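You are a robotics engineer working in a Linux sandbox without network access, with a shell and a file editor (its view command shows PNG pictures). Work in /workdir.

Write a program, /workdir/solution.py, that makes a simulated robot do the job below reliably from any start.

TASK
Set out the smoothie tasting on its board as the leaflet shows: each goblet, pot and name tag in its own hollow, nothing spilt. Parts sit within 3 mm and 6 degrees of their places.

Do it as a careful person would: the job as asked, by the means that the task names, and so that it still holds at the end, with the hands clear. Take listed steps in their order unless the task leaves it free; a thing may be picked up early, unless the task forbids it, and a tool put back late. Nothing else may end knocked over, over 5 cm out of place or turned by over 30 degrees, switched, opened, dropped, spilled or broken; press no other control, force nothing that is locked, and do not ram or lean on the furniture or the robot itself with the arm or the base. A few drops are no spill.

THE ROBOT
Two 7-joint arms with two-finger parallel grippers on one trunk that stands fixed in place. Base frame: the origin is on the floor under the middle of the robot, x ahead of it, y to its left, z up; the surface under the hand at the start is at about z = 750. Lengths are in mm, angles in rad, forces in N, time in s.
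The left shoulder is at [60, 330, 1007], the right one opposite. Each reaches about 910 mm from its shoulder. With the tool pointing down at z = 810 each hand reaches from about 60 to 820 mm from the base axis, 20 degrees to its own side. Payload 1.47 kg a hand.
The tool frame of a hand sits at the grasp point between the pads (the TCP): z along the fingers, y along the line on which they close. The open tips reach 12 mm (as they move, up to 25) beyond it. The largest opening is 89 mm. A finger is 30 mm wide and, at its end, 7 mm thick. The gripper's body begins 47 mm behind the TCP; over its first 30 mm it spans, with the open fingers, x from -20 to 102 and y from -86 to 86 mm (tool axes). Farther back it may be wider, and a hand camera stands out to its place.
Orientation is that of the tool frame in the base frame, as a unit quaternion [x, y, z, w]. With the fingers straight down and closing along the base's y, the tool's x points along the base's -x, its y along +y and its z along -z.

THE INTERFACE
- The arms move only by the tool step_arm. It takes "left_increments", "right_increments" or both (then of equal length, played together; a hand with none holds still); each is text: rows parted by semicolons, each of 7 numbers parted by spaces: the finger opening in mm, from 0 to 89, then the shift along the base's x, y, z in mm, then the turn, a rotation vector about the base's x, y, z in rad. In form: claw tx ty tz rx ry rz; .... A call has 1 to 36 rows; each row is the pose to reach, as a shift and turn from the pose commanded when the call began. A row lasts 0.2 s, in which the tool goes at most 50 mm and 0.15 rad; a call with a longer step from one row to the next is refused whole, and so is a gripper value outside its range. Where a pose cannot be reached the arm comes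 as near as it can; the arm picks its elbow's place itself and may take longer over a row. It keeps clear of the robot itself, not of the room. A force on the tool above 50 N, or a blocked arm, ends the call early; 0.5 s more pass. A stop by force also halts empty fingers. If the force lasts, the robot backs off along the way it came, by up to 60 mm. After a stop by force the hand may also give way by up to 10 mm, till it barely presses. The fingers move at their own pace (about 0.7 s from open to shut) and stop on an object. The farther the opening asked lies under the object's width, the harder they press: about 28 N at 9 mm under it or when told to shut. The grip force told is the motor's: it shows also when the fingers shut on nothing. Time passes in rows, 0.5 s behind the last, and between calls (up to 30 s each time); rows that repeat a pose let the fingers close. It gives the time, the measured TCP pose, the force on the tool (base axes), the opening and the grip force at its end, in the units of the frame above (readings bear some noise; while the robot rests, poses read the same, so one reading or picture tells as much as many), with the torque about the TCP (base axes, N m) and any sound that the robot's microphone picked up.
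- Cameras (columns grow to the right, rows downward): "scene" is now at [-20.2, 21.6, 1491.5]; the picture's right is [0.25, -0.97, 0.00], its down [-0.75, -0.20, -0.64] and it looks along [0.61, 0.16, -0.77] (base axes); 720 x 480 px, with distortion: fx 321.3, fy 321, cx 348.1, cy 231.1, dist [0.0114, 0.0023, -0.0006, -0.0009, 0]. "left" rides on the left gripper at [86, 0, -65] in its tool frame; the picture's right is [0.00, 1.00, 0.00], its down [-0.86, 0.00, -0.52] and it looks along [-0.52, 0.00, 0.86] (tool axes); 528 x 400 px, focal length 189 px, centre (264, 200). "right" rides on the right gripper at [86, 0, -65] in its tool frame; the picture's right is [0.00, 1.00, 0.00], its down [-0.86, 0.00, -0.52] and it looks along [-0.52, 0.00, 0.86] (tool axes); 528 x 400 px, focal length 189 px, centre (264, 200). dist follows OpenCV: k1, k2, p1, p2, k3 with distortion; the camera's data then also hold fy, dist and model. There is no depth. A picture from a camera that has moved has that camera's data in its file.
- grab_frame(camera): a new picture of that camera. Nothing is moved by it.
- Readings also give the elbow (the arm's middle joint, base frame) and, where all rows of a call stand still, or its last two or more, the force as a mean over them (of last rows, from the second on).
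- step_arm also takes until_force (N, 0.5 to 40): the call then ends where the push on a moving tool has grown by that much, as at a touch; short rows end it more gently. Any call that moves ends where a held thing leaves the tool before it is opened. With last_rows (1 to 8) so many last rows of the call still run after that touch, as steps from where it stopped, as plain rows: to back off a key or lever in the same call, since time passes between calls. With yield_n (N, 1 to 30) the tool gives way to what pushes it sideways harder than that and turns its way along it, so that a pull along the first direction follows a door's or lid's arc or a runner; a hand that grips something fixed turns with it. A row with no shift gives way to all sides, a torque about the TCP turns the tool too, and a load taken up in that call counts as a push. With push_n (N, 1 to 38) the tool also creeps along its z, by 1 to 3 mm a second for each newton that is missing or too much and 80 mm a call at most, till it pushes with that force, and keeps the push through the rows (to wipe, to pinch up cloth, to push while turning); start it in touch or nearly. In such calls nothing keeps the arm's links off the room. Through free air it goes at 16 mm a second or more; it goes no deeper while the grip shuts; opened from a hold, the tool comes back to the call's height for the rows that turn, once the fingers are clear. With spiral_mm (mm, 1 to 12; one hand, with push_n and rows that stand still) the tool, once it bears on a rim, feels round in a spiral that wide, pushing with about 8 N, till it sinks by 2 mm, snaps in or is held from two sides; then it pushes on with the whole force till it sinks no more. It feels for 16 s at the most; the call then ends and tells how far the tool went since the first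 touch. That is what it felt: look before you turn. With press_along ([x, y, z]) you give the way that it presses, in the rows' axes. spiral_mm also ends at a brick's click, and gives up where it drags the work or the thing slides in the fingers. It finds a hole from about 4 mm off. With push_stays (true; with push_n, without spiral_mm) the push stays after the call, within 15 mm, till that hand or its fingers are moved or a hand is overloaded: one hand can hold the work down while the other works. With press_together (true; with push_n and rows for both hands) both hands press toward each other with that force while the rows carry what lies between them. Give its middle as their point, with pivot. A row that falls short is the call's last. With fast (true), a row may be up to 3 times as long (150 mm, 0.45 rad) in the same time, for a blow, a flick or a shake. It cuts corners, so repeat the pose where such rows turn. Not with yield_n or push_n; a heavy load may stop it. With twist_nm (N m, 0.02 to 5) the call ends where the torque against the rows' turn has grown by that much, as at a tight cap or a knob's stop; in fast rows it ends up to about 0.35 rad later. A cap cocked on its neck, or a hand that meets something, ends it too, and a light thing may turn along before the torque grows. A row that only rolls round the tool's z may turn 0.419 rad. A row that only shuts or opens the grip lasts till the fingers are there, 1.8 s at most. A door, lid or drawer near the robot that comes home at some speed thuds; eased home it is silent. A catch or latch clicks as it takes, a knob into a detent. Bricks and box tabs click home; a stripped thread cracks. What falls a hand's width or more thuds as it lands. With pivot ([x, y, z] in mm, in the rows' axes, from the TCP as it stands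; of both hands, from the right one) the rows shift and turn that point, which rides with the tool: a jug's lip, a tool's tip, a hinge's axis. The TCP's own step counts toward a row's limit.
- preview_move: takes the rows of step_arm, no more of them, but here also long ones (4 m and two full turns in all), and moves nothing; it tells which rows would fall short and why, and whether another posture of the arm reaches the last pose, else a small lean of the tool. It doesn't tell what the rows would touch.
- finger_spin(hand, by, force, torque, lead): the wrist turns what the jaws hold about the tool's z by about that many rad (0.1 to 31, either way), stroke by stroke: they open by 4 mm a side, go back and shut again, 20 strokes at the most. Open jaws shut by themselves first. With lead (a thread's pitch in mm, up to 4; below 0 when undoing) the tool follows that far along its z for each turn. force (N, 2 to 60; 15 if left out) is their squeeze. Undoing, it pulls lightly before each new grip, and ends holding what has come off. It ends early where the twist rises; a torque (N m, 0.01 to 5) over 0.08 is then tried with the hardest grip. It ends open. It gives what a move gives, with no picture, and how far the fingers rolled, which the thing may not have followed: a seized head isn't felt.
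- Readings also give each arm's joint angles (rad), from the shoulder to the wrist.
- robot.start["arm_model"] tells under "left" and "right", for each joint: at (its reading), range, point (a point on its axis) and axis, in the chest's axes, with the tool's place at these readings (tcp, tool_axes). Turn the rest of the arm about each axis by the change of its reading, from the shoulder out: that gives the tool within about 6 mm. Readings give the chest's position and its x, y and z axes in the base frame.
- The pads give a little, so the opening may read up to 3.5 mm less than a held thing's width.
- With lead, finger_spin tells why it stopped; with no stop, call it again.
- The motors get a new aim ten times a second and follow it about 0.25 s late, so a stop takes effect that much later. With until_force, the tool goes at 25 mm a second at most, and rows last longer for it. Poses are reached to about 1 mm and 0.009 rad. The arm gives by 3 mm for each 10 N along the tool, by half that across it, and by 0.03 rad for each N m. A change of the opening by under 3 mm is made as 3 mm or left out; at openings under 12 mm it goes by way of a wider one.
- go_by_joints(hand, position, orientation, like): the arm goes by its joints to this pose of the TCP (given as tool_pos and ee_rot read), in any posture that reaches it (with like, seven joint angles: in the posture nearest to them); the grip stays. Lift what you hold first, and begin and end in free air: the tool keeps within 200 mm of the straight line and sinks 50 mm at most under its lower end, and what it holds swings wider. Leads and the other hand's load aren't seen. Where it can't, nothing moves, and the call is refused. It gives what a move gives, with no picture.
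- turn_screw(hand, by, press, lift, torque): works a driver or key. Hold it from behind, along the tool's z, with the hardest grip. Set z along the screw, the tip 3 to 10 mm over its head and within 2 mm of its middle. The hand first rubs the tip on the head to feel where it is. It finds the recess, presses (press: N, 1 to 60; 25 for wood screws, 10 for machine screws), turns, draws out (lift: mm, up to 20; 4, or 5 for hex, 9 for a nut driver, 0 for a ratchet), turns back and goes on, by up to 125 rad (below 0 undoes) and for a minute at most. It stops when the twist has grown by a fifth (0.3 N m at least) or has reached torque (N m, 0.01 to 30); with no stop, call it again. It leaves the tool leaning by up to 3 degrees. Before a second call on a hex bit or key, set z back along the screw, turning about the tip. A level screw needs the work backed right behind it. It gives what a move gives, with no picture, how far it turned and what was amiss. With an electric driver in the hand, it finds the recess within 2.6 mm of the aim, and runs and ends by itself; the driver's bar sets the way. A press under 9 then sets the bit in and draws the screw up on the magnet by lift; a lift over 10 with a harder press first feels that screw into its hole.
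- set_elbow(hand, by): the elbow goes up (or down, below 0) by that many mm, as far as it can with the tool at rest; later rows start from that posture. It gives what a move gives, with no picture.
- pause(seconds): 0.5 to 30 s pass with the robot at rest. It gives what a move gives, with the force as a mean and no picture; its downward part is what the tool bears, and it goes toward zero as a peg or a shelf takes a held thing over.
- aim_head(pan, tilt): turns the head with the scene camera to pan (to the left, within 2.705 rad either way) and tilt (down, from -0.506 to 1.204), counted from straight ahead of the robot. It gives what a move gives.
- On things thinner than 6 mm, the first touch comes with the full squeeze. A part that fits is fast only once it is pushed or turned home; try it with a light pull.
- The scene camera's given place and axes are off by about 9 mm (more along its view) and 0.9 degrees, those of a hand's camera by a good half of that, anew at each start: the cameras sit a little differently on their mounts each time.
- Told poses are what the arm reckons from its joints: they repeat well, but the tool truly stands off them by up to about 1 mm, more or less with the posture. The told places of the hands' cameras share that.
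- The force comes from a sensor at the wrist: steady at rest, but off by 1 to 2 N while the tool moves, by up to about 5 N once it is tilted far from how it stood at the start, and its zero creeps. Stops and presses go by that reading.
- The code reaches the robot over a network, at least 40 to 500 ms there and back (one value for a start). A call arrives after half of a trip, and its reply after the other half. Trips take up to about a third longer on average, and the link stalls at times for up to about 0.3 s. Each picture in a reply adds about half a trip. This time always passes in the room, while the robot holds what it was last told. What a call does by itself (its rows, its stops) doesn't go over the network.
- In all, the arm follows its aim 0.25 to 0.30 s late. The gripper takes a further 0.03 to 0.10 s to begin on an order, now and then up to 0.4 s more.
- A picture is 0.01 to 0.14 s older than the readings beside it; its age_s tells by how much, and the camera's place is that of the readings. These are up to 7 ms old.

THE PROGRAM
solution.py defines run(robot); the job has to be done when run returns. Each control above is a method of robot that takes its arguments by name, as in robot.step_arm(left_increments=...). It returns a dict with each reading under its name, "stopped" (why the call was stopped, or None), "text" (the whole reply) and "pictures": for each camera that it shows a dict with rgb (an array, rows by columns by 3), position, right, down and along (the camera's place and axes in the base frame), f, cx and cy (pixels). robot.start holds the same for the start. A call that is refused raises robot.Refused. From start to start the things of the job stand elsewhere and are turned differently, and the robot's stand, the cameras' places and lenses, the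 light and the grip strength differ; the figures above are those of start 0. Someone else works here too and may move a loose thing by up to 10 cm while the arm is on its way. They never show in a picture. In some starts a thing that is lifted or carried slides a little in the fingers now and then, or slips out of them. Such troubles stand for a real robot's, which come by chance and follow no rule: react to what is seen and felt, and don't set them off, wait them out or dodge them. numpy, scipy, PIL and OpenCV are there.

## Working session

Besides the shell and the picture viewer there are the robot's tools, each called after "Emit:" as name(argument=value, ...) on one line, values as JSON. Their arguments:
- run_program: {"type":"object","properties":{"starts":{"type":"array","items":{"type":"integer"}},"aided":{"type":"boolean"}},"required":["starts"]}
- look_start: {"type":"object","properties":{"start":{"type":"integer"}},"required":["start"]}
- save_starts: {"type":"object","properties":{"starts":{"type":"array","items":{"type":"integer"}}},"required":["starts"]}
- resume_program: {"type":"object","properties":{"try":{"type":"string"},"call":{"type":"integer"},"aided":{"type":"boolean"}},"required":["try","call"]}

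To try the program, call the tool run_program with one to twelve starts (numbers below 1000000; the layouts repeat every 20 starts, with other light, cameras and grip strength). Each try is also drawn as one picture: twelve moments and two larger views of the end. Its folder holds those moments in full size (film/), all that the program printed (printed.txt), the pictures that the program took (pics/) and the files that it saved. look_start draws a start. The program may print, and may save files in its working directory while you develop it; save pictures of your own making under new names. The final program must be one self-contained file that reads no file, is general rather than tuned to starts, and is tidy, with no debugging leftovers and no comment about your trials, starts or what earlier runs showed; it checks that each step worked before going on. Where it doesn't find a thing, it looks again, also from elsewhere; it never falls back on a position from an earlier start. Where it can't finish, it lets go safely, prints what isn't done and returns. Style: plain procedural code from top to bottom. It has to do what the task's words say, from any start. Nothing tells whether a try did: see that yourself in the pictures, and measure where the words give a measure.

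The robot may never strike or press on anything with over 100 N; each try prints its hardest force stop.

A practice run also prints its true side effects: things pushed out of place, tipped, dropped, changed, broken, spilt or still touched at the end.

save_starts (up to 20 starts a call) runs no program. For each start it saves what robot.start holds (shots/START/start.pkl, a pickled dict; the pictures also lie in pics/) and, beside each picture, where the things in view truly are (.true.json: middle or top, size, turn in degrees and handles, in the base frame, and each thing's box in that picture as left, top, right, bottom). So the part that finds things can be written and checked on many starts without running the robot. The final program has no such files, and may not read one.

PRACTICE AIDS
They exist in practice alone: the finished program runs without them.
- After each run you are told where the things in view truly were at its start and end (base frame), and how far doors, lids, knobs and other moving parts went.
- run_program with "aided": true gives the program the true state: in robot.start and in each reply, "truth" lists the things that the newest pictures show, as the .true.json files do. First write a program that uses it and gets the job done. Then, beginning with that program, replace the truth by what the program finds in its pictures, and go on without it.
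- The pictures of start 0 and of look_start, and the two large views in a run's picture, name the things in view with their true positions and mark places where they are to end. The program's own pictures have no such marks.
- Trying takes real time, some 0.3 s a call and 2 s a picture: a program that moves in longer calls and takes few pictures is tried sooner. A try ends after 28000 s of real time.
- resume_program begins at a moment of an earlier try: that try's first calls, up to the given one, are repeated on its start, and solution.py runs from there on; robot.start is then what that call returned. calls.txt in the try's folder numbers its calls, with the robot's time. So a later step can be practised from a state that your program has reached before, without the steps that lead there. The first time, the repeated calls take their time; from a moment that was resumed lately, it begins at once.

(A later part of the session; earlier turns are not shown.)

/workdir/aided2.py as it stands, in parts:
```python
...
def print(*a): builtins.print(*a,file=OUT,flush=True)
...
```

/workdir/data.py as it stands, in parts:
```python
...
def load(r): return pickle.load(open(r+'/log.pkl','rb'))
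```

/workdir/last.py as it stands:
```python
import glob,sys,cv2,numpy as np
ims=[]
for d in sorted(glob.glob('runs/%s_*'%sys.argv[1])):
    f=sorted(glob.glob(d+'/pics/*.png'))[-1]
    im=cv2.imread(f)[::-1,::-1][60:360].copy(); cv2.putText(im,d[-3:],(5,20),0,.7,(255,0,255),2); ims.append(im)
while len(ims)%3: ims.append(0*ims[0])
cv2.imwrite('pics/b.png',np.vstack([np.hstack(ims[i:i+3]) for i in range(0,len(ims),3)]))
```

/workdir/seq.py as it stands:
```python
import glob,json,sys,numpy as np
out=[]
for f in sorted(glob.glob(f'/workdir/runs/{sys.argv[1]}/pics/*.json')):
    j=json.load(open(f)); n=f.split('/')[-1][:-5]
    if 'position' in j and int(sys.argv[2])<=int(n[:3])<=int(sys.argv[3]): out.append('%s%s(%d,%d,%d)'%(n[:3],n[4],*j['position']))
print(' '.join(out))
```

View /workdir/pics/b.png

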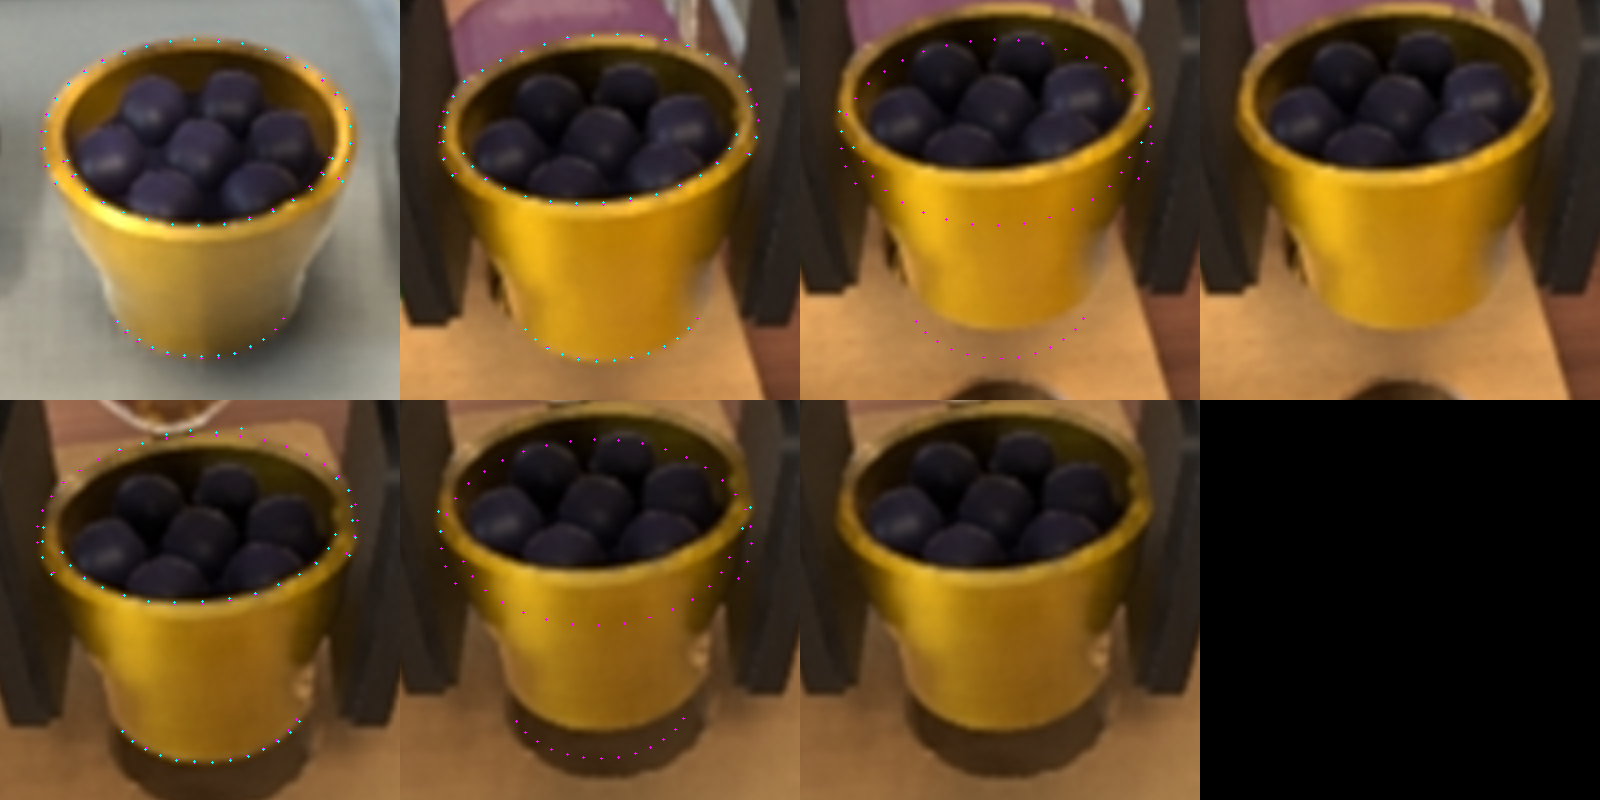

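Emit:
run_program(starts=[420,421,422,423,424,425,426,427,428,429])

```text
start 420: the program ran to its end; ended at 459 s after 290 calls; force stops 0; side effects: none; picture: runs/025_start420/film.png
truly, at the start (base frame, mm): tasting board middle [496.0, 219.0, 761.0], turned -90.0 degrees; red-stemmed goblet middle [664.0, 544.0, 806.0], turned -90.0 degrees; date pot middle [574.0, -109.0, 769.0], turned -90.0 degrees; date name tag middle [670.0, -16.0, 776.0], turned -90.0 degrees; blue-stemmed goblet middle [549.0, 454.0, 806.0], turned -90.0 degrees; sesame pot middle [702.0, -109.0, 769.0], turned -90.0 degrees; sesame name tag middle [508.0, -16.0, 776.0], turned -90.0 degrees; green-stemmed goblet middle [664.0, 454.0, 806.0], turned -90.0 degrees; mango pot middle [510.0, -109.0, 769.0], turned -90.0 degrees; mango name tag middle [616.0, -16.0, 776.0], turned -90.0 degrees; yellow-stemmed goblet middle [549.0, 544.0, 806.0], turned -90.0 degrees; berry pot middle [638.0, -109.0, 769.0], turned -90.0 degrees; berry name tag middle [562.0, -16.0, 776.0], turned -90.0 degrees; garnish tray middle [606.0, -61.0, 757.0], turned -90.0 degrees
truly, at the end (base frame, mm): tasting board middle [496.0, 219.0, 761.0], turned -90.0 degrees; red-stemmed goblet middle [547.0, 324.0, 815.0], turned -87.0 degrees; date pot middle [480.0, 323.0, 778.0], turned -90.0 degrees; date name tag middle [431.0, 323.0, 785.0], turned -90.0 degrees; blue-stemmed goblet middle [546.0, 254.0, 815.0], turned -90.0 degrees; sesame pot middle [480.0, 254.0, 778.0], turned -89.0 degrees; sesame name tag middle [433.0, 253.0, 785.0], turned -90.0 degrees; green-stemmed goblet middle [546.0, 184.0, 815.0], turned -86.0 degrees; mango pot middle [480.0, 184.0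, 778.0], turned -88.0 degrees; mango name tag middle [432.0, 184.0, 785.0], turned -90.0 degrees; yellow-stemmed goblet middle [546.0, 113.0, 815.0], turned -90.0 degrees; berry pot middle [480.0, 114.0, 778.0], turned -90.0 degrees; berry name tag middle [433.0, 114.0, 785.0], turned -90.0 degrees; goblet tray middle [606.0, 499.0, 756.0], turned -90.0 degrees
The tasting is set out.

start 421: the program ran to its end; ended at 436 s after 295 calls; force stops 0; side effects: none; picture: runs/025_start421/film.png
truly, at the start (base frame, mm): tasting board middle [388.0, 17.0, 761.0], turned -88.0 degrees; red-stemmed goblet middle [564.0, 344.0, 806.0], turned -90.0 degrees; date pot middle [474.0, -309.0, 769.0], turned -90.0 degrees; date name tag middle [570.0, -216.0, 776.0], turned -90.0 degrees; blue-stemmed goblet middle [449.0, 254.0, 806.0], turned -90.0 degrees; sesame pot middle [602.0, -309.0, 769.0], turned -90.0 degrees; sesame name tag middle [408.0, -216.0, 776.0], turned -90.0 degrees; green-stemmed goblet middle [564.0, 254.0, 806.0], turned -90.0 degrees; mango pot middle [410.0, -309.0, 769.0], turned -90.0 degrees; mango name tag middle [516.0, -216.0, 776.0], turned -90.0 degrees; yellow-stemmed goblet middle [449.0, 344.0, 806.0], turned -90.0 degrees; berry pot middle [538.0, -309.0, 769.0], turned -90.0 degrees; berry name tag middle [462.0, -216.0, 776.0], turned -90.0 degrees; garnish tray middle [506.0, -261.0, 757.0], turned -90.0 degrees; smoothie tasting leaflet middle [756.0, 19.0, 883.0], turned -90.0 degrees; goblet tray middle [506.0, 299.0, 756.0], turned -90.0 degrees
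truly, at the end (base frame, mm): tasting board middle [388.0, 17.0, 761.0], turned -88.0 degrees; red-stemmed goblet middle [434.0, 124.0, 815.0], turned -79.0 degrees; date pot middle [368.0, 122.0, 778.0], turned -87.0 degrees; date name tag middle [320.0, 120.0, 785.0], turned -88.0 degrees; blue-stemmed goblet middle [437.0, 54.0, 815.0], turned -87.0 degrees; sesame pot middle [371.0, 52.0, 778.0], turned -87.0 degrees; sesame name tag middle [323.0, 50.0, 785.0], turned -87.0 degrees; green-stemmed goblet middle [439.0, -16.0, 815.0], turned -88.0 degrees; mango pot middle [374.0, -19.0, 778.0], turned -87.0 degrees; mango name tag middle [325.0, -20.0, 785.0], turned -88.0 degrees; yellow-stemmed goblet middle [442.0, -85.0, 815.0], turned -88.0 degrees; berry pot middle [377.0, -88.0, 778.0], turned -88.0 degrees; berry name tag middle [329.0, -90.0, 785.0], turned -88.0 degrees; goblet tray middle [506.0, 299.0, 756.0], turned -90.0 degrees; garnish tray middle [506.0, -261.0, 757.0], turned -90.0 degrees
The tasting is set out.

start 422: the program ran to its end; ended at 375 s after 299 calls; force stops 0; side effects: none; picture: runs/025_start422/film.png
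truly, at the start (base frame, mm): tasting board middle [396.0, 119.0, 761.0], turned -90.0 degrees; red-stemmed goblet middle [564.0, 444.0, 806.0], turned -90.0 degrees; date pot middle [474.0, -209.0, 769.0], turned -90.0 degrees; date name tag middle [570.0, -116.0, 776.0], turned -90.0 degrees; blue-stemmed goblet middle [449.0, 354.0, 806.0], turned -90.0 degrees; sesame pot middle [602.0, -209.0, 769.0], turned -90.0 degrees; sesame name tag middle [408.0, -116.0, 776.0], turned -90.0 degrees; green-stemmed goblet middle [564.0, 354.0, 806.0], turned -90.0 degrees; mango pot middle [410.0, -209.0, 769.0], turned -90.0 degrees; mango name tag middle [516.0, -116.0, 776.0], turned -90.0 degrees; yellow-stemmed goblet middle [449.0, 444.0, 806.0], turned -90.0 degrees; berry pot middle [538.0, -209.0, 769.0], turned -90.0 degrees; berry name tag middle [462.0, -116.0, 776.0], turned -90.0 degrees; garnish tray middle [506.0, -161.0, 757.0], turned -90.0 degrees; smoothie tasting leaflet middle [756.0, 119.0, 883.0], turned -90.0 degrees; goblet tray middle [506.0, 399.0, 756.0], turned -90.0 degrees
truly, at the end (base frame, mm): tasting board middle [396.0, 119.0, 761.0], turned -90.0 degrees; red-stemmed goblet middle [445.0, 224.0, 815.0], turned -89.0 degrees; date pot middle [379.0, 224.0, 778.0], turned -92.0 degrees; date name tag middle [332.0, 224.0, 785.0], turned -90.0 degrees; blue-stemmed goblet middle [446.0, 154.0, 815.0], turned -89.0 degrees; sesame pot middle [379.0, 154.0, 778.0], turned -88.0 degrees; sesame name tag middle [331.0, 154.0, 785.0], turned -90.0 degrees; green-stemmed goblet middle [447.0, 84.0, 815.0], turned -90.0 degrees; mango pot middle [380.0, 85.0, 778.0], turned -89.0 degrees; mango name tag middle [331.0, 85.0, 785.0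], turned -90.0 degrees; yellow-stemmed goblet middle [446.0, 13.0, 815.0], turned -87.0 degrees; berry pot middle [380.0, 14.0, 778.0], turned -89.0 degrees; berry name tag middle [332.0, 14.0, 785.0], turned -90.0 degrees; goblet tray middle [506.0, 399.0, 756.0], turned -90.0 degrees; garnish tray middle [506.0, -161.0, 757.0], turned -90.0 degrees
The tasting is set out.

start 423: the program ran to its end; ended at 398 s after 302 calls; force stops 0; side effects: none; picture: runs/025_start423/film.png
truly, at the start (base frame, mm): tasting board middle [496.0, 69.0, 761.0], turned -90.0 degrees; red-stemmed goblet middle [664.0, 394.0, 806.0], turned -90.0 degrees; date pot middle [574.0, -259.0, 769.0], turned -90.0 degrees; date name tag middle [670.0, -166.0, 776.0], turned -90.0 degrees; blue-stemmed goblet middle [549.0, 304.0, 806.0], turned -90.0 degrees; sesame pot middle [702.0, -259.0, 769.0], turned -90.0 degrees; sesame name tag middle [508.0, -166.0, 776.0], turned -90.0 degrees; green-stemmed goblet middle [664.0, 304.0, 806.0], turned -90.0 degrees; mango pot middle [510.0, -259.0, 769.0], turned -90.0 degrees; mango name tag middle [616.0, -166.0, 776.0], turned -90.0 degrees; yellow-stemmed goblet middle [549.0, 394.0, 806.0], turned -90.0 degrees; berry pot middle [638.0, -259.0, 769.0], turned -90.0 degrees; berry name tag middle [562.0, -166.0, 776.0], turned -90.0 degrees; garnish tray middle [606.0, -211.0, 757.0], turned -90.0 degrees; goblet tray middle [606.0, 349.0, 756.0], turned -90.0 degrees; smoothie tasting leaflet middle [856.0, 69.0, 883.0], turned -90.0 degrees
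truly, at the end (base frame, mm): tasting board middle [496.0, 69.0, 761.0], turned -90.0 degrees; red-stemmed goblet middle [546.0, 174.0, 815.0], turned -90.0 degrees; date pot middle [480.0, 175.0, 778.0], turned -90.0 degrees; date name tag middle [432.0, 175.0, 785.0], turned -90.0 degrees; blue-stemmed goblet middle [546.0, 103.0, 815.0], turned -90.0 degrees; sesame pot middle [481.0, 104.0, 778.0], turned -90.0 degrees; sesame name tag middle [432.0, 104.0, 785.0], turned -90.0 degrees; green-stemmed goblet middle [546.0, 33.0, 815.0], turned -90.0 degrees; mango pot middle [481.0, 33.0, 778.0], turned -90.0 degrees; mango name tag middle [432.0, 34.0, 785.0], turned -90.0 degrees; yellow-stemmed goblet middle [546.0, -37.0, 815.0], turned -90.0 degrees; berry pot middle [481.0, -36.0, 778.0], turned -90.0 degrees; berry name tag middle [432.0, -36.0, 785.0], turned -90.0 degrees; goblet tray middle [606.0, 349.0, 756.0], turned -90.0 degrees
The tasting is set out.

start 424: the program ran to its end; ended at 418 s after 303 calls; force stops 0; side effects: none; picture: runs/025_start424/film.png
truly, at the start (base frame, mm): tasting board middle [496.0, 19.0, 761.0], turned -90.0 degrees; red-stemmed goblet middle [664.0, 344.0, 806.0], turned -90.0 degrees; date pot middle [574.0, -309.0, 769.0], turned -90.0 degrees; date name tag middle [670.0, -216.0, 776.0], turned -90.0 degrees; blue-stemmed goblet middle [549.0, 254.0, 806.0], turned -90.0 degrees; sesame pot middle [702.0, -309.0, 769.0], turned -90.0 degrees; sesame name tag middle [508.0, -216.0, 776.0], turned -90.0 degrees; green-stemmed goblet middle [664.0, 254.0, 806.0], turned -90.0 degrees; mango pot middle [510.0, -309.0, 769.0], turned -90.0 degrees; mango name tag middle [616.0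, -216.0, 776.0], turned -90.0 degrees; yellow-stemmed goblet middle [549.0, 344.0, 806.0], turned -90.0 degrees; berry pot middle [638.0, -309.0, 769.0], turned -90.0 degrees; berry name tag middle [562.0, -216.0, 776.0], turned -90.0 degrees; garnish tray middle [606.0, -261.0, 757.0], turned -90.0 degrees
truly, at the end (base frame, mm): tasting board middle [496.0, 19.0, 761.0], turned -90.0 degrees; red-stemmed goblet middle [546.0, 123.0, 815.0], turned -90.0 degrees; date pot middle [480.0, 124.0, 778.0], turned -90.0 degrees; date name tag middle [432.0, 124.0, 785.0], turned -90.0 degrees; blue-stemmed goblet middle [546.0, 54.0, 815.0], turned -90.0 degrees; sesame pot middle [481.0, 54.0, 778.0], turned -90.0 degrees; sesame name tag middle [433.0, 53.0, 785.0], turned -90.0 degrees; green-stemmed goblet middle [546.0, -16.0, 815.0], turned -90.0 degrees; mango pot middle [480.0, -16.0, 778.0], turned -90.0 degrees; mango name tag middle [432.0, -16.0, 785.0], turned -90.0 degrees; yellow-stemmed goblet middle [546.0, -86.0, 815.0], turned -90.0 degrees; berry pot middle [481.0, -86.0, 778.0], turned -90.0 degrees; berry name tag middle [432.0, -86.0, 785.0], turned -90.0 degrees; goblet tray middle [606.0, 299.0, 756.0], turned -90.0 degrees; garnish tray middle [606.0, -261.0, 757.0], turned -90.0 degrees
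The tasting is set out.

start 425: the program ran to its end; ended at 424 s after 317 calls; force stops 0; side effects: none; picture: runs/025_start425/film.png
truly, at the start (base frame, mm): tasting board middle [546.0, 69.0, 761.0], turned -90.0 degrees; red-stemmed goblet middle [714.0, 394.0, 806.0], turned -90.0 degrees; date pot middle [624.0, -259.0, 769.0], turned -90.0 degrees; date name tag middle [720.0, -166.0, 776.0], turned -90.0 degrees; blue-stemmed goblet middle [599.0, 304.0, 806.0], turned -90.0 degrees; sesame pot middle [752.0, -259.0, 769.0], turned -90.0 degrees; sesame name tag middle [558.0, -166.0, 776.0], turned -90.0 degrees; green-stemmed goblet middle [714.0, 304.0, 806.0], turned -90.0 degrees; mango pot middle [560.0, -259.0, 769.0], turned -90.0 degrees; mango name tag middle [666.0, -166.0, 776.0], turned -90.0 degrees; yellow-stemmed goblet middle [599.0, 394.0, 806.0], turned -90.0 degrees; berry pot middle [688.0, -259.0, 769.0], turned -90.0 degrees; berry name tag middle [612.0, -166.0, 776.0], turned -90.0 degrees; garnish tray middle [656.0, -211.0, 757.0], turned -90.0 degrees
truly, at the end (base frame, mm): tasting board middle [546.0, 69.0, 761.0], turned -90.0 degrees; red-stemmed goblet middle [597.0, 174.0, 815.0], turned -90.0 degrees; date pot middle [531.0, 174.0, 778.0], turned -89.0 degrees; date name tag middle [481.0, 173.0, 785.0], turned -90.0 degrees; blue-stemmed goblet middle [596.0, 103.0, 815.0], turned -85.0 degrees; sesame pot middle [530.0, 104.0, 778.0], turned -89.0 degrees; sesame name tag middle [482.0, 104.0, 785.0], turned -90.0 degrees; green-stemmed goblet middle [596.0, 33.0, 815.0], turned -89.0 degrees; mango pot middle [530.0, 34.0, 778.0], turned -90.0 degrees; mango name tag middle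 [482.0, 34.0, 785.0], turned -90.0 degrees; yellow-stemmed goblet middle [596.0, -37.0, 815.0], turned -90.0 degrees; berry pot middle [530.0, -36.0, 778.0], turned -89.0 degrees; berry name tag middle [482.0, -35.0, 785.0], turned -90.0 degrees; goblet tray middle [656.0, 349.0, 756.0], turned -90.0 degrees
The tasting is set out.

start 426: the program ran to its end; ended at 374 s after 295 calls; force stops 0; side effects: none; picture: runs/025_start426/film.png
truly, at the start (base frame, mm): tasting board middle [546.0, 169.0, 761.0], turned -90.0 degrees; red-stemmed goblet middle [714.0, 494.0, 806.0], turned -90.0 degrees; date pot middle [624.0, -159.0, 769.0], turned -90.0 degrees; date name tag middle [720.0, -66.0, 776.0], turned -90.0 degrees; blue-stemmed goblet middle [599.0, 404.0, 806.0], turned -90.0 degrees; sesame pot middle [752.0, -159.0, 769.0], turned -90.0 degrees; sesame name tag middle [558.0, -66.0, 776.0], turned -90.0 degrees; green-stemmed goblet middle [714.0, 404.0, 806.0], turned -90.0 degrees; mango pot middle [560.0, -159.0, 769.0], turned -90.0 degrees; mango name tag middle [666.0, -66.0, 776.0], turned -90.0 degrees; yellow-stemmed goblet middle [599.0, 494.0, 806.0], turned -90.0 degrees; berry pot middle [688.0, -159.0, 769.0], turned -90.0 degrees; berry name tag middle [612.0, -66.0, 776.0], turned -90.0 degrees; garnish tray middle [656.0, -111.0, 757.0], turned -90.0 degrees
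truly, at the end (base frame, mm): tasting board middle [546.0, 169.0, 761.0], turned -90.0 degrees; red-stemmed goblet middle [596.0, 273.0, 815.0], turned -90.0 degrees; date pot middle [529.0, 273.0, 778.0], turned -90.0 degrees; date name tag middle [482.0, 275.0, 785.0], turned -90.0 degrees; blue-stemmed goblet middle [596.0, 203.0, 815.0], turned -89.0 degrees; sesame pot middle [529.0, 204.0, 778.0], turned -89.0 degrees; sesame name tag middle [482.0, 204.0, 785.0], turned -90.0 degrees; green-stemmed goblet middle [596.0, 134.0, 815.0], turned -89.0 degrees; mango pot middle [530.0, 134.0, 778.0], turned -90.0 degrees; mango name tag middle [482.0, 135.0, 785.0], turned -90.0 degrees; yellow-stemmed goblet middle [596.0, 63.0, 815.0], turned -89.0 degrees; berry pot middle [530.0, 64.0, 778.0], turned -90.0 degrees; berry name tag middle [481.0, 65.0, 785.0], turned -90.0 degrees; goblet tray middle [656.0, 449.0, 756.0], turned -90.0 degrees
The tasting is set out.

start 427: the program ran to its end; ended at 393 s after 305 calls; force stops 0; side effects: none; picture: runs/025_start427/film.png
truly, at the start (base frame, mm): tasting board middle [496.0, 119.0, 761.0], turned -90.0 degrees; red-stemmed goblet middle [664.0, 444.0, 806.0], turned -90.0 degrees; date pot middle [574.0, -209.0, 769.0], turned -90.0 degrees; date name tag middle [670.0, -116.0, 776.0], turned -90.0 degrees; blue-stemmed goblet middle [549.0, 354.0, 806.0], turned -90.0 degrees; sesame pot middle [702.0, -209.0, 769.0], turned -90.0 degrees; sesame name tag middle [508.0, -116.0, 776.0], turned -90.0 degrees; green-stemmed goblet middle [664.0, 354.0, 806.0], turned -90.0 degrees; mango pot middle [510.0, -209.0, 769.0], turned -90.0 degrees; mango name tag middle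 [616.0, -116.0, 776.0], turned -90.0 degrees; yellow-stemmed goblet middle [549.0, 444.0, 806.0], turned -90.0 degrees; berry pot middle [638.0, -209.0, 769.0], turned -90.0 degrees; berry name tag middle [562.0, -116.0, 776.0], turned -90.0 degrees; garnish tray middle [606.0, -161.0, 757.0], turned -90.0 degrees; goblet tray middle [606.0, 399.0, 756.0], turned -90.0 degrees; smoothie tasting leaflet middle [856.0, 119.0, 883.0], turned -90.0 degrees
truly, at the end (base frame, mm): tasting board middle [496.0, 119.0, 761.0], turned -90.0 degrees; red-stemmed goblet middle [546.0, 224.0, 815.0], turned -89.0 degrees; date pot middle [480.0, 224.0, 778.0], turned -90.0 degrees; date name tag middle [432.0, 225.0, 785.0], turned -89.0 degrees; blue-stemmed goblet middle [546.0, 154.0, 815.0], turned -86.0 degrees; sesame pot middle [480.0, 153.0, 778.0], turned -90.0 degrees; sesame name tag middle [432.0, 153.0, 785.0], turned -90.0 degrees; green-stemmed goblet middle [547.0, 84.0, 815.0], turned -90.0 degrees; mango pot middle [480.0, 84.0, 778.0], turned -90.0 degrees; mango name tag middle [432.0, 84.0, 785.0], turned -90.0 degrees; yellow-stemmed goblet middle [546.0, 14.0, 815.0], turned -90.0 degrees; berry pot middle [480.0, 14.0, 778.0], turned -89.0 degrees; berry name tag middle [431.0, 14.0, 785.0], turned -90.0 degrees; goblet tray middle [606.0, 399.0, 756.0], turned -90.0 degrees
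The tasting is set out.

start 428: the program ran to its end; ended at 393 s after 293 calls; force stops 0; side effects: none; picture: runs/025_start428/film.png
truly, at the start (base frame, mm): tasting board middle [546.0, 69.0, 761.0], turned -90.0 degrees; red-stemmed goblet middle [714.0, 394.0, 806.0], turned -90.0 degrees; date pot middle [624.0, -259.0, 769.0], turned -90.0 degrees; date name tag middle [720.0, -166.0, 776.0], turned -90.0 degrees; blue-stemmed goblet middle [599.0, 304.0, 806.0], turned -90.0 degrees; sesame pot middle [752.0, -259.0, 769.0], turned -90.0 degrees; sesame name tag middle [558.0, -166.0, 776.0], turned -90.0 degrees; green-stemmed goblet middle [714.0, 304.0, 806.0], turned -90.0 degrees; mango pot middle [560.0, -259.0, 769.0], turned -90.0 degrees; mango name tag middle [666.0, -166.0, 776.0], turned -90.0 degrees; yellow-stemmed goblet middle [599.0, 394.0, 806.0], turned -90.0 degrees; berry pot middle [688.0, -259.0, 769.0], turned -90.0 degrees; berry name tag middle [612.0, -166.0, 776.0], turned -90.0 degrees; garnish tray middle [656.0, -211.0, 757.0], turned -90.0 degrees
truly, at the end (base frame, mm): tasting board middle [546.0, 69.0, 761.0], turned -90.0 degrees; red-stemmed goblet middle [597.0, 174.0, 815.0], turned -90.0 degrees; date pot middle [530.0, 174.0, 778.0], turned -90.0 degrees; date name tag middle [481.0, 174.0, 785.0], turned -89.0 degrees; blue-stemmed goblet middle [597.0, 103.0, 815.0], turned -85.0 degrees; sesame pot middle [531.0, 104.0, 778.0], turned -90.0 degrees; sesame name tag middle [481.0, 104.0, 785.0], turned -90.0 degrees; green-stemmed goblet middle [596.0, 34.0, 815.0], turned -90.0 degrees; mango pot middle [530.0, 34.0, 778.0], turned -90.0 degrees; mango name tag middle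 [482.0, 34.0, 785.0], turned -90.0 degrees; yellow-stemmed goblet middle [596.0, -37.0, 815.0], turned -90.0 degrees; berry pot middle [530.0, -36.0, 778.0], turned -90.0 degrees; berry name tag middle [482.0, -35.0, 785.0], turned -90.0 degrees; goblet tray middle [656.0, 349.0, 756.0], turned -90.0 degrees
The tasting is set out.

start 429: the program ran to its end; ended at 429 s after 297 calls; force stops 0; side effects: none; picture: runs/025_start429/film.png
truly, at the start (base frame, mm): tasting board middle [446.0, 69.0, 761.0], turned -90.0 degrees; red-stemmed goblet middle [614.0, 394.0, 806.0], turned -90.0 degrees; date pot middle [524.0, -259.0, 769.0], turned -90.0 degrees; date name tag middle [620.0, -166.0, 776.0], turned -90.0 degrees; blue-stemmed goblet middle [499.0, 304.0, 806.0], turned -90.0 degrees; sesame pot middle [652.0, -259.0, 769.0], turned -90.0 degrees; sesame name tag middle [458.0, -166.0, 776.0], turned -90.0 degrees; green-stemmed goblet middle [614.0, 304.0, 806.0], turned -90.0 degrees; mango pot middle [460.0, -259.0, 769.0], turned -90.0 degrees; mango name tag middle [566.0, -166.0, 776.0], turned -90.0 degrees; yellow-stemmed goblet middle [499.0, 394.0, 806.0], turned -90.0 degrees; berry pot middle [588.0, -259.0, 769.0], turned -90.0 degrees; berry name tag middle [512.0, -166.0, 776.0], turned -90.0 degrees; garnish tray middle [556.0, -211.0, 757.0], turned -90.0 degrees
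truly, at the end (base frame, mm): tasting board middle [446.0, 69.0, 761.0], turned -90.0 degrees; red-stemmed goblet middle [496.0, 174.0, 815.0], turned -90.0 degrees; date pot middle [430.0, 174.0, 778.0], turned -89.0 degrees; date name tag middle [382.0, 174.0, 785.0], turned -90.0 degrees; blue-stemmed goblet middle [496.0, 104.0, 815.0], turned -90.0 degrees; sesame pot middle [430.0, 104.0, 778.0], turned -89.0 degrees; sesame name tag middle [382.0, 104.0, 785.0], turned -90.0 degrees; green-stemmed goblet middle [497.0, 33.0, 815.0], turned -90.0 degrees; mango pot middle [429.0, 34.0, 778.0], turned -90.0 degrees; mango name tag middle [381.0, 34.0, 785.0], turned -90.0 degrees; yellow-stemmed goblet middle [495.0, -36.0, 815.0], turned -90.0 degrees; berry pot middle [430.0, -36.0, 778.0], turned -90.0 degrees; berry name tag middle [382.0, -36.0, 785.0], turned -90.0 degrees; goblet tray middle [556.0, 349.0, 756.0], turned -90.0 degrees; garnish tray middle [556.0, -211.0, 757.0], turned -90.0 degrees
The tasting is set out.
```

```bash
cd /workdir; python3 last.py 025; cp pics/b.png pics/b_last.png; python3 - <<'EOF'
import glob,json,numpy as np
for d in sorted(glob.glob('/workdir/runs/02[45]_*')):
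    P=[]
    for f in sorted(glob.glob(d+'/pics/*.json')):
        j=json.load(open(f)); n=f.split('/')[-1][:-5]
        if 'position' in j and n[4]!='s': P.append((int(n[:3]),np.array(j['position']),np.array(j['right'])))
    P=P[10:]
    # a visit begins with a high look; list visits with their number of pictures and whether they reach the board
    V=[]
    for i,(n,p,r) in enumerate(P):
        gob=abs(r[0])>.9
        if (p[2]>1032 if gob else p[2]>990) or not V: V.append([])
        V[-1].append((n,p,gob))
    odd=[]
    for v in V:
        moved=np.linalg.norm(v[-1][1][:2]-v[0][1][:2])>90
        if len(v)>1 and (not moved or len(v)>11): odd.append('%d:%dpics%s'%(v[0][0],len(v),'' if moved else '-notcarried'))
    print(d[-3:],len(V),odd)
EOF
cmp solution.py core.py && md5sum solution.py
```

```text
310 16 ['166:3pics-notcarried', '222:23pics']
311 14 []
312 13 ['293:12pics']
313 13 []
314 14 ['221:2pics-notcarried']
315 13 []
316 12 ['141:16pics']
317 13 []
318 13 []
319 13 []
420 13 []
421 13 []
422 13 []
423 13 []
424 13 []
425 15 ['61:4pics-notcarried']
426 13 ['209:18pics']
427 13 []
428 13 []
429 13 []
7570594e8fbf18b6845dafc99c08c386  solution.py
```

View /workdir/pics/b_last.png

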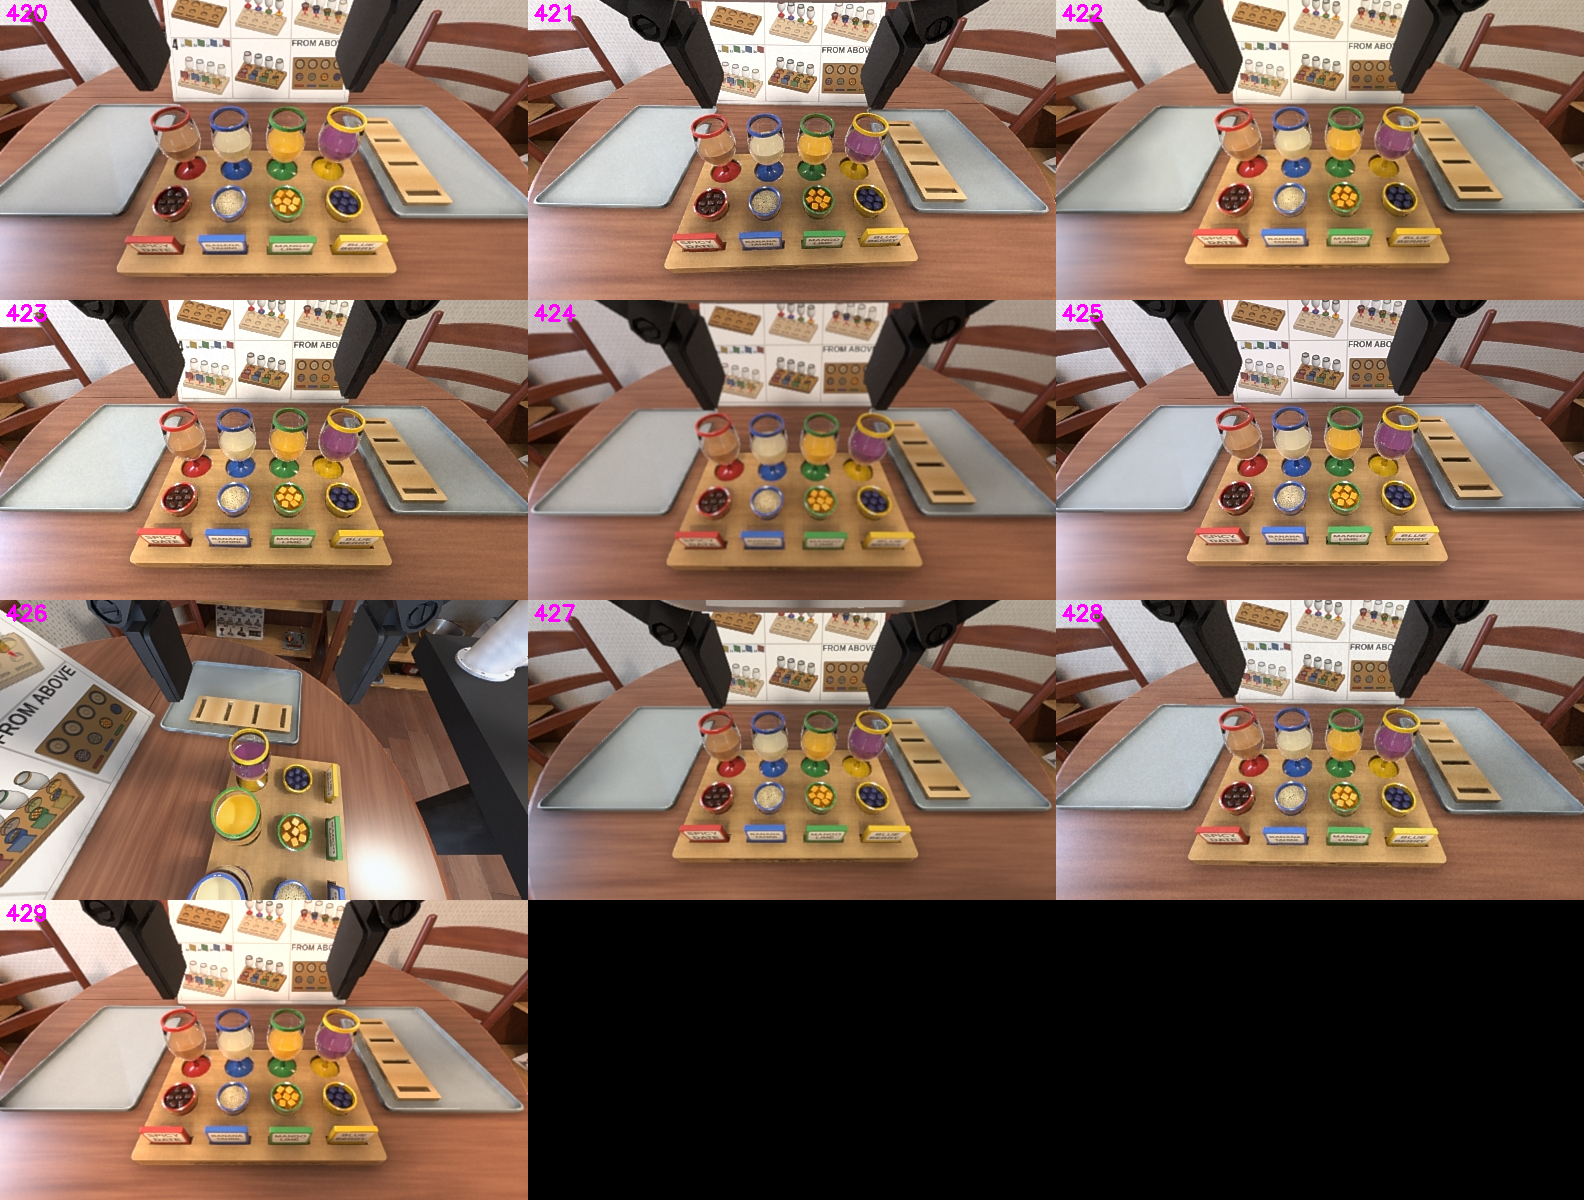

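```bash
cd /workdir; python3 seq.py 025_start425 58 92; python3 seq.py 024_start312 290 330; python3 seq.py 024_start316 140 190; python3 seq.py 025_start426 208 260; python3 seq.py 024_start314 218 235; sed -n 52,66p runs/025_start425/calls.txt | tr '\n' ';'; python3 - <<'EOF'
import glob,cv2,numpy as np
def nth(d,a): return [f for f in sorted(glob.glob(f'runs/{d}/pics/*.png')) if int(f.split('/')[-1][:3])>=a]
fs=nth('025_start425',61)[:5:2]+[nth('025_start425',61)[3]]+[sorted(glob.glob(f'runs/{d}/pics/*.png'))[-2] for d in ('024_start311','025_start426')]
ims=[]
for f in fs:
    im=cv2.imread(f)[::-1,::-1].copy(); cv2.putText(im,f[14:17]+':'+f.split('/')[-1][:3],(5,20),0,.7,(255,0,255),2); ims.append(im)
cv2.imwrite('pics/b.png',np.vstack([np.hstack(ims[:3]),np.hstack(ims[3:])]))
EOF
```

```text
061l(584,188,1040) 064l(588,217,968) 066l(588,217,969) 069l(588,217,893) 084l(406,68,1014) 086l(584,187,1040) 089l(590,218,969) 091l(591,217,970)
293r(400,-217,1014) 295r(429,-217,906) 298r(430,-218,907) 300r(431,-218,862) 304r(240,-25,933) 306r(240,-24,892) 309r(241,-24,894) 311r(240,-24,896) 314r(239,-24,896) 316r(239,-22,897) 318r(240,-23,876) 321r(240,-22,921) 325r(346,-217,1014) 327r(375,-217,907) 329r(375,-216,907)
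141l(497,-120,1007) 144l(532,-120,887) 146l(530,-120,888) 148l(530,-120,850) 153l(436,312,917) 155l(437,311,880) 157l(437,312,860) 160l(437,312,897) 165r(614,-90,980) 167r(642,-96,863) 169r(642,-94,863) 172r(641,-94,826) 176r(420,268,894) 179r(419,267,857) 181r(420,267,837) 184r(419,267,875) 189r(444,-94,1014)
209r(576,-143,1013) 211r(604,-147,894) 213r(605,-147,894) 215r(605,-146,856) 220r(445,77,923) 222r(447,75,887) 224r(447,76,866) 227r(448,76,903) 231r(588,-66,989) 234r(614,-63,885) 236r(615,-62,887) 238r(615,-62,843) 242r(378,276,912) 245r(377,275,871) 247r(376,275,872) 249r(376,275,871) 251r(376,276,852) 254r(377,276,896) 258r(443,-65,1013)
221r(573,-195,1014) 224r(602,-198,893) 228r(572,-194,1014) 230r(535,-191,892) 232r(534,-191,893) 234r(535,-191,855)
52 75.1 s step_arm;53 75.2 s grab_frame;54 76.4 s step_arm;55 76.5 s grab_frame;56 80.5 s step_arm;57 80.6 s grab_frame;58 82.5 s step_arm;59 85.6 s step_arm;60 86.6 s step_arm;61 87.7 s step_arm;62 90.0 s step_arm;63 91.2 s step_arm;64 92.5 s step_arm;65 94.0 s step_arm;66 95.0 s step_arm;
```

View /workdir/pics/b.png

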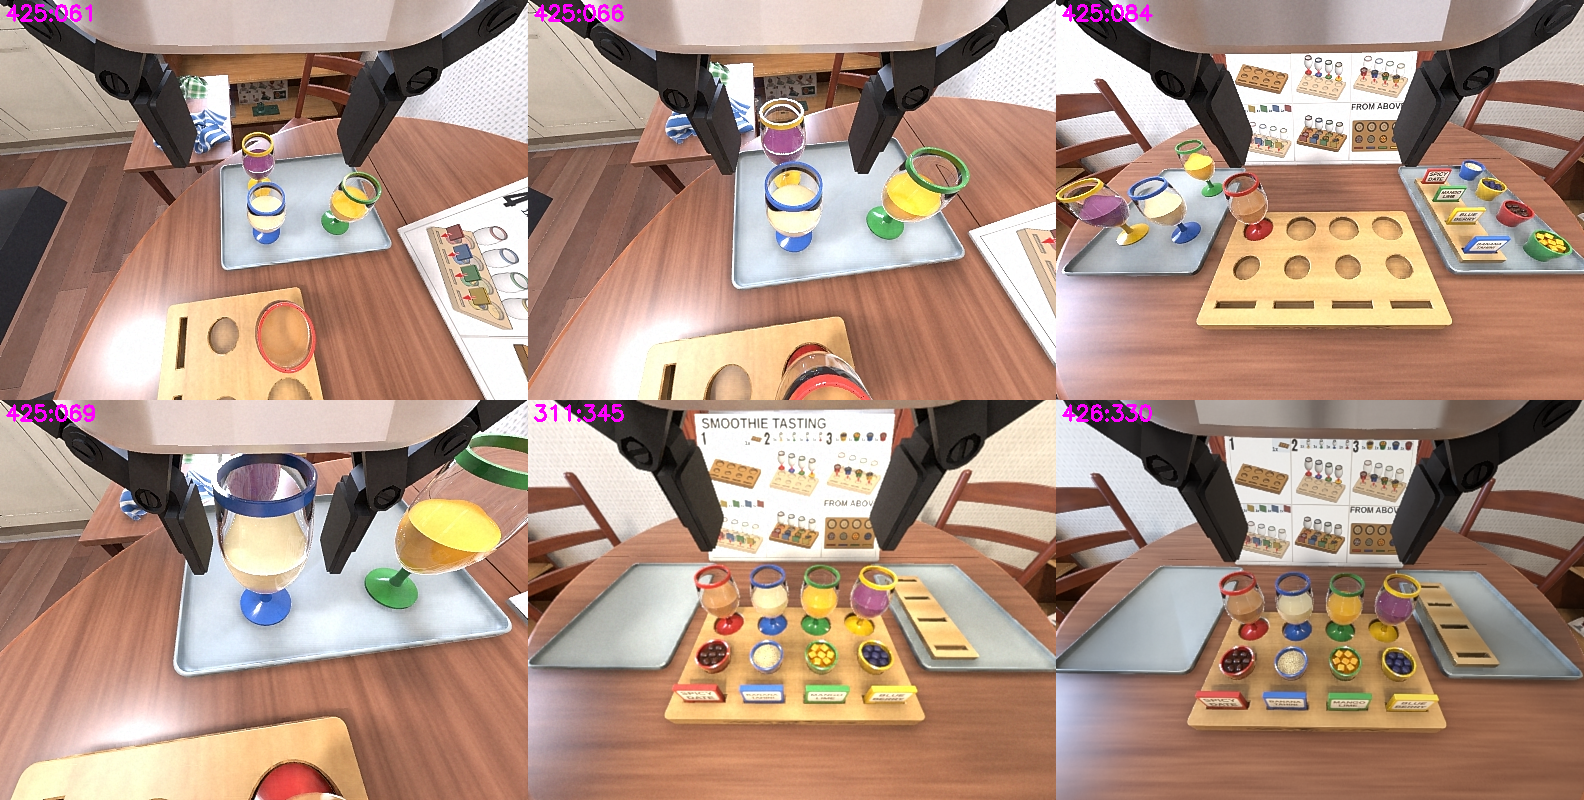

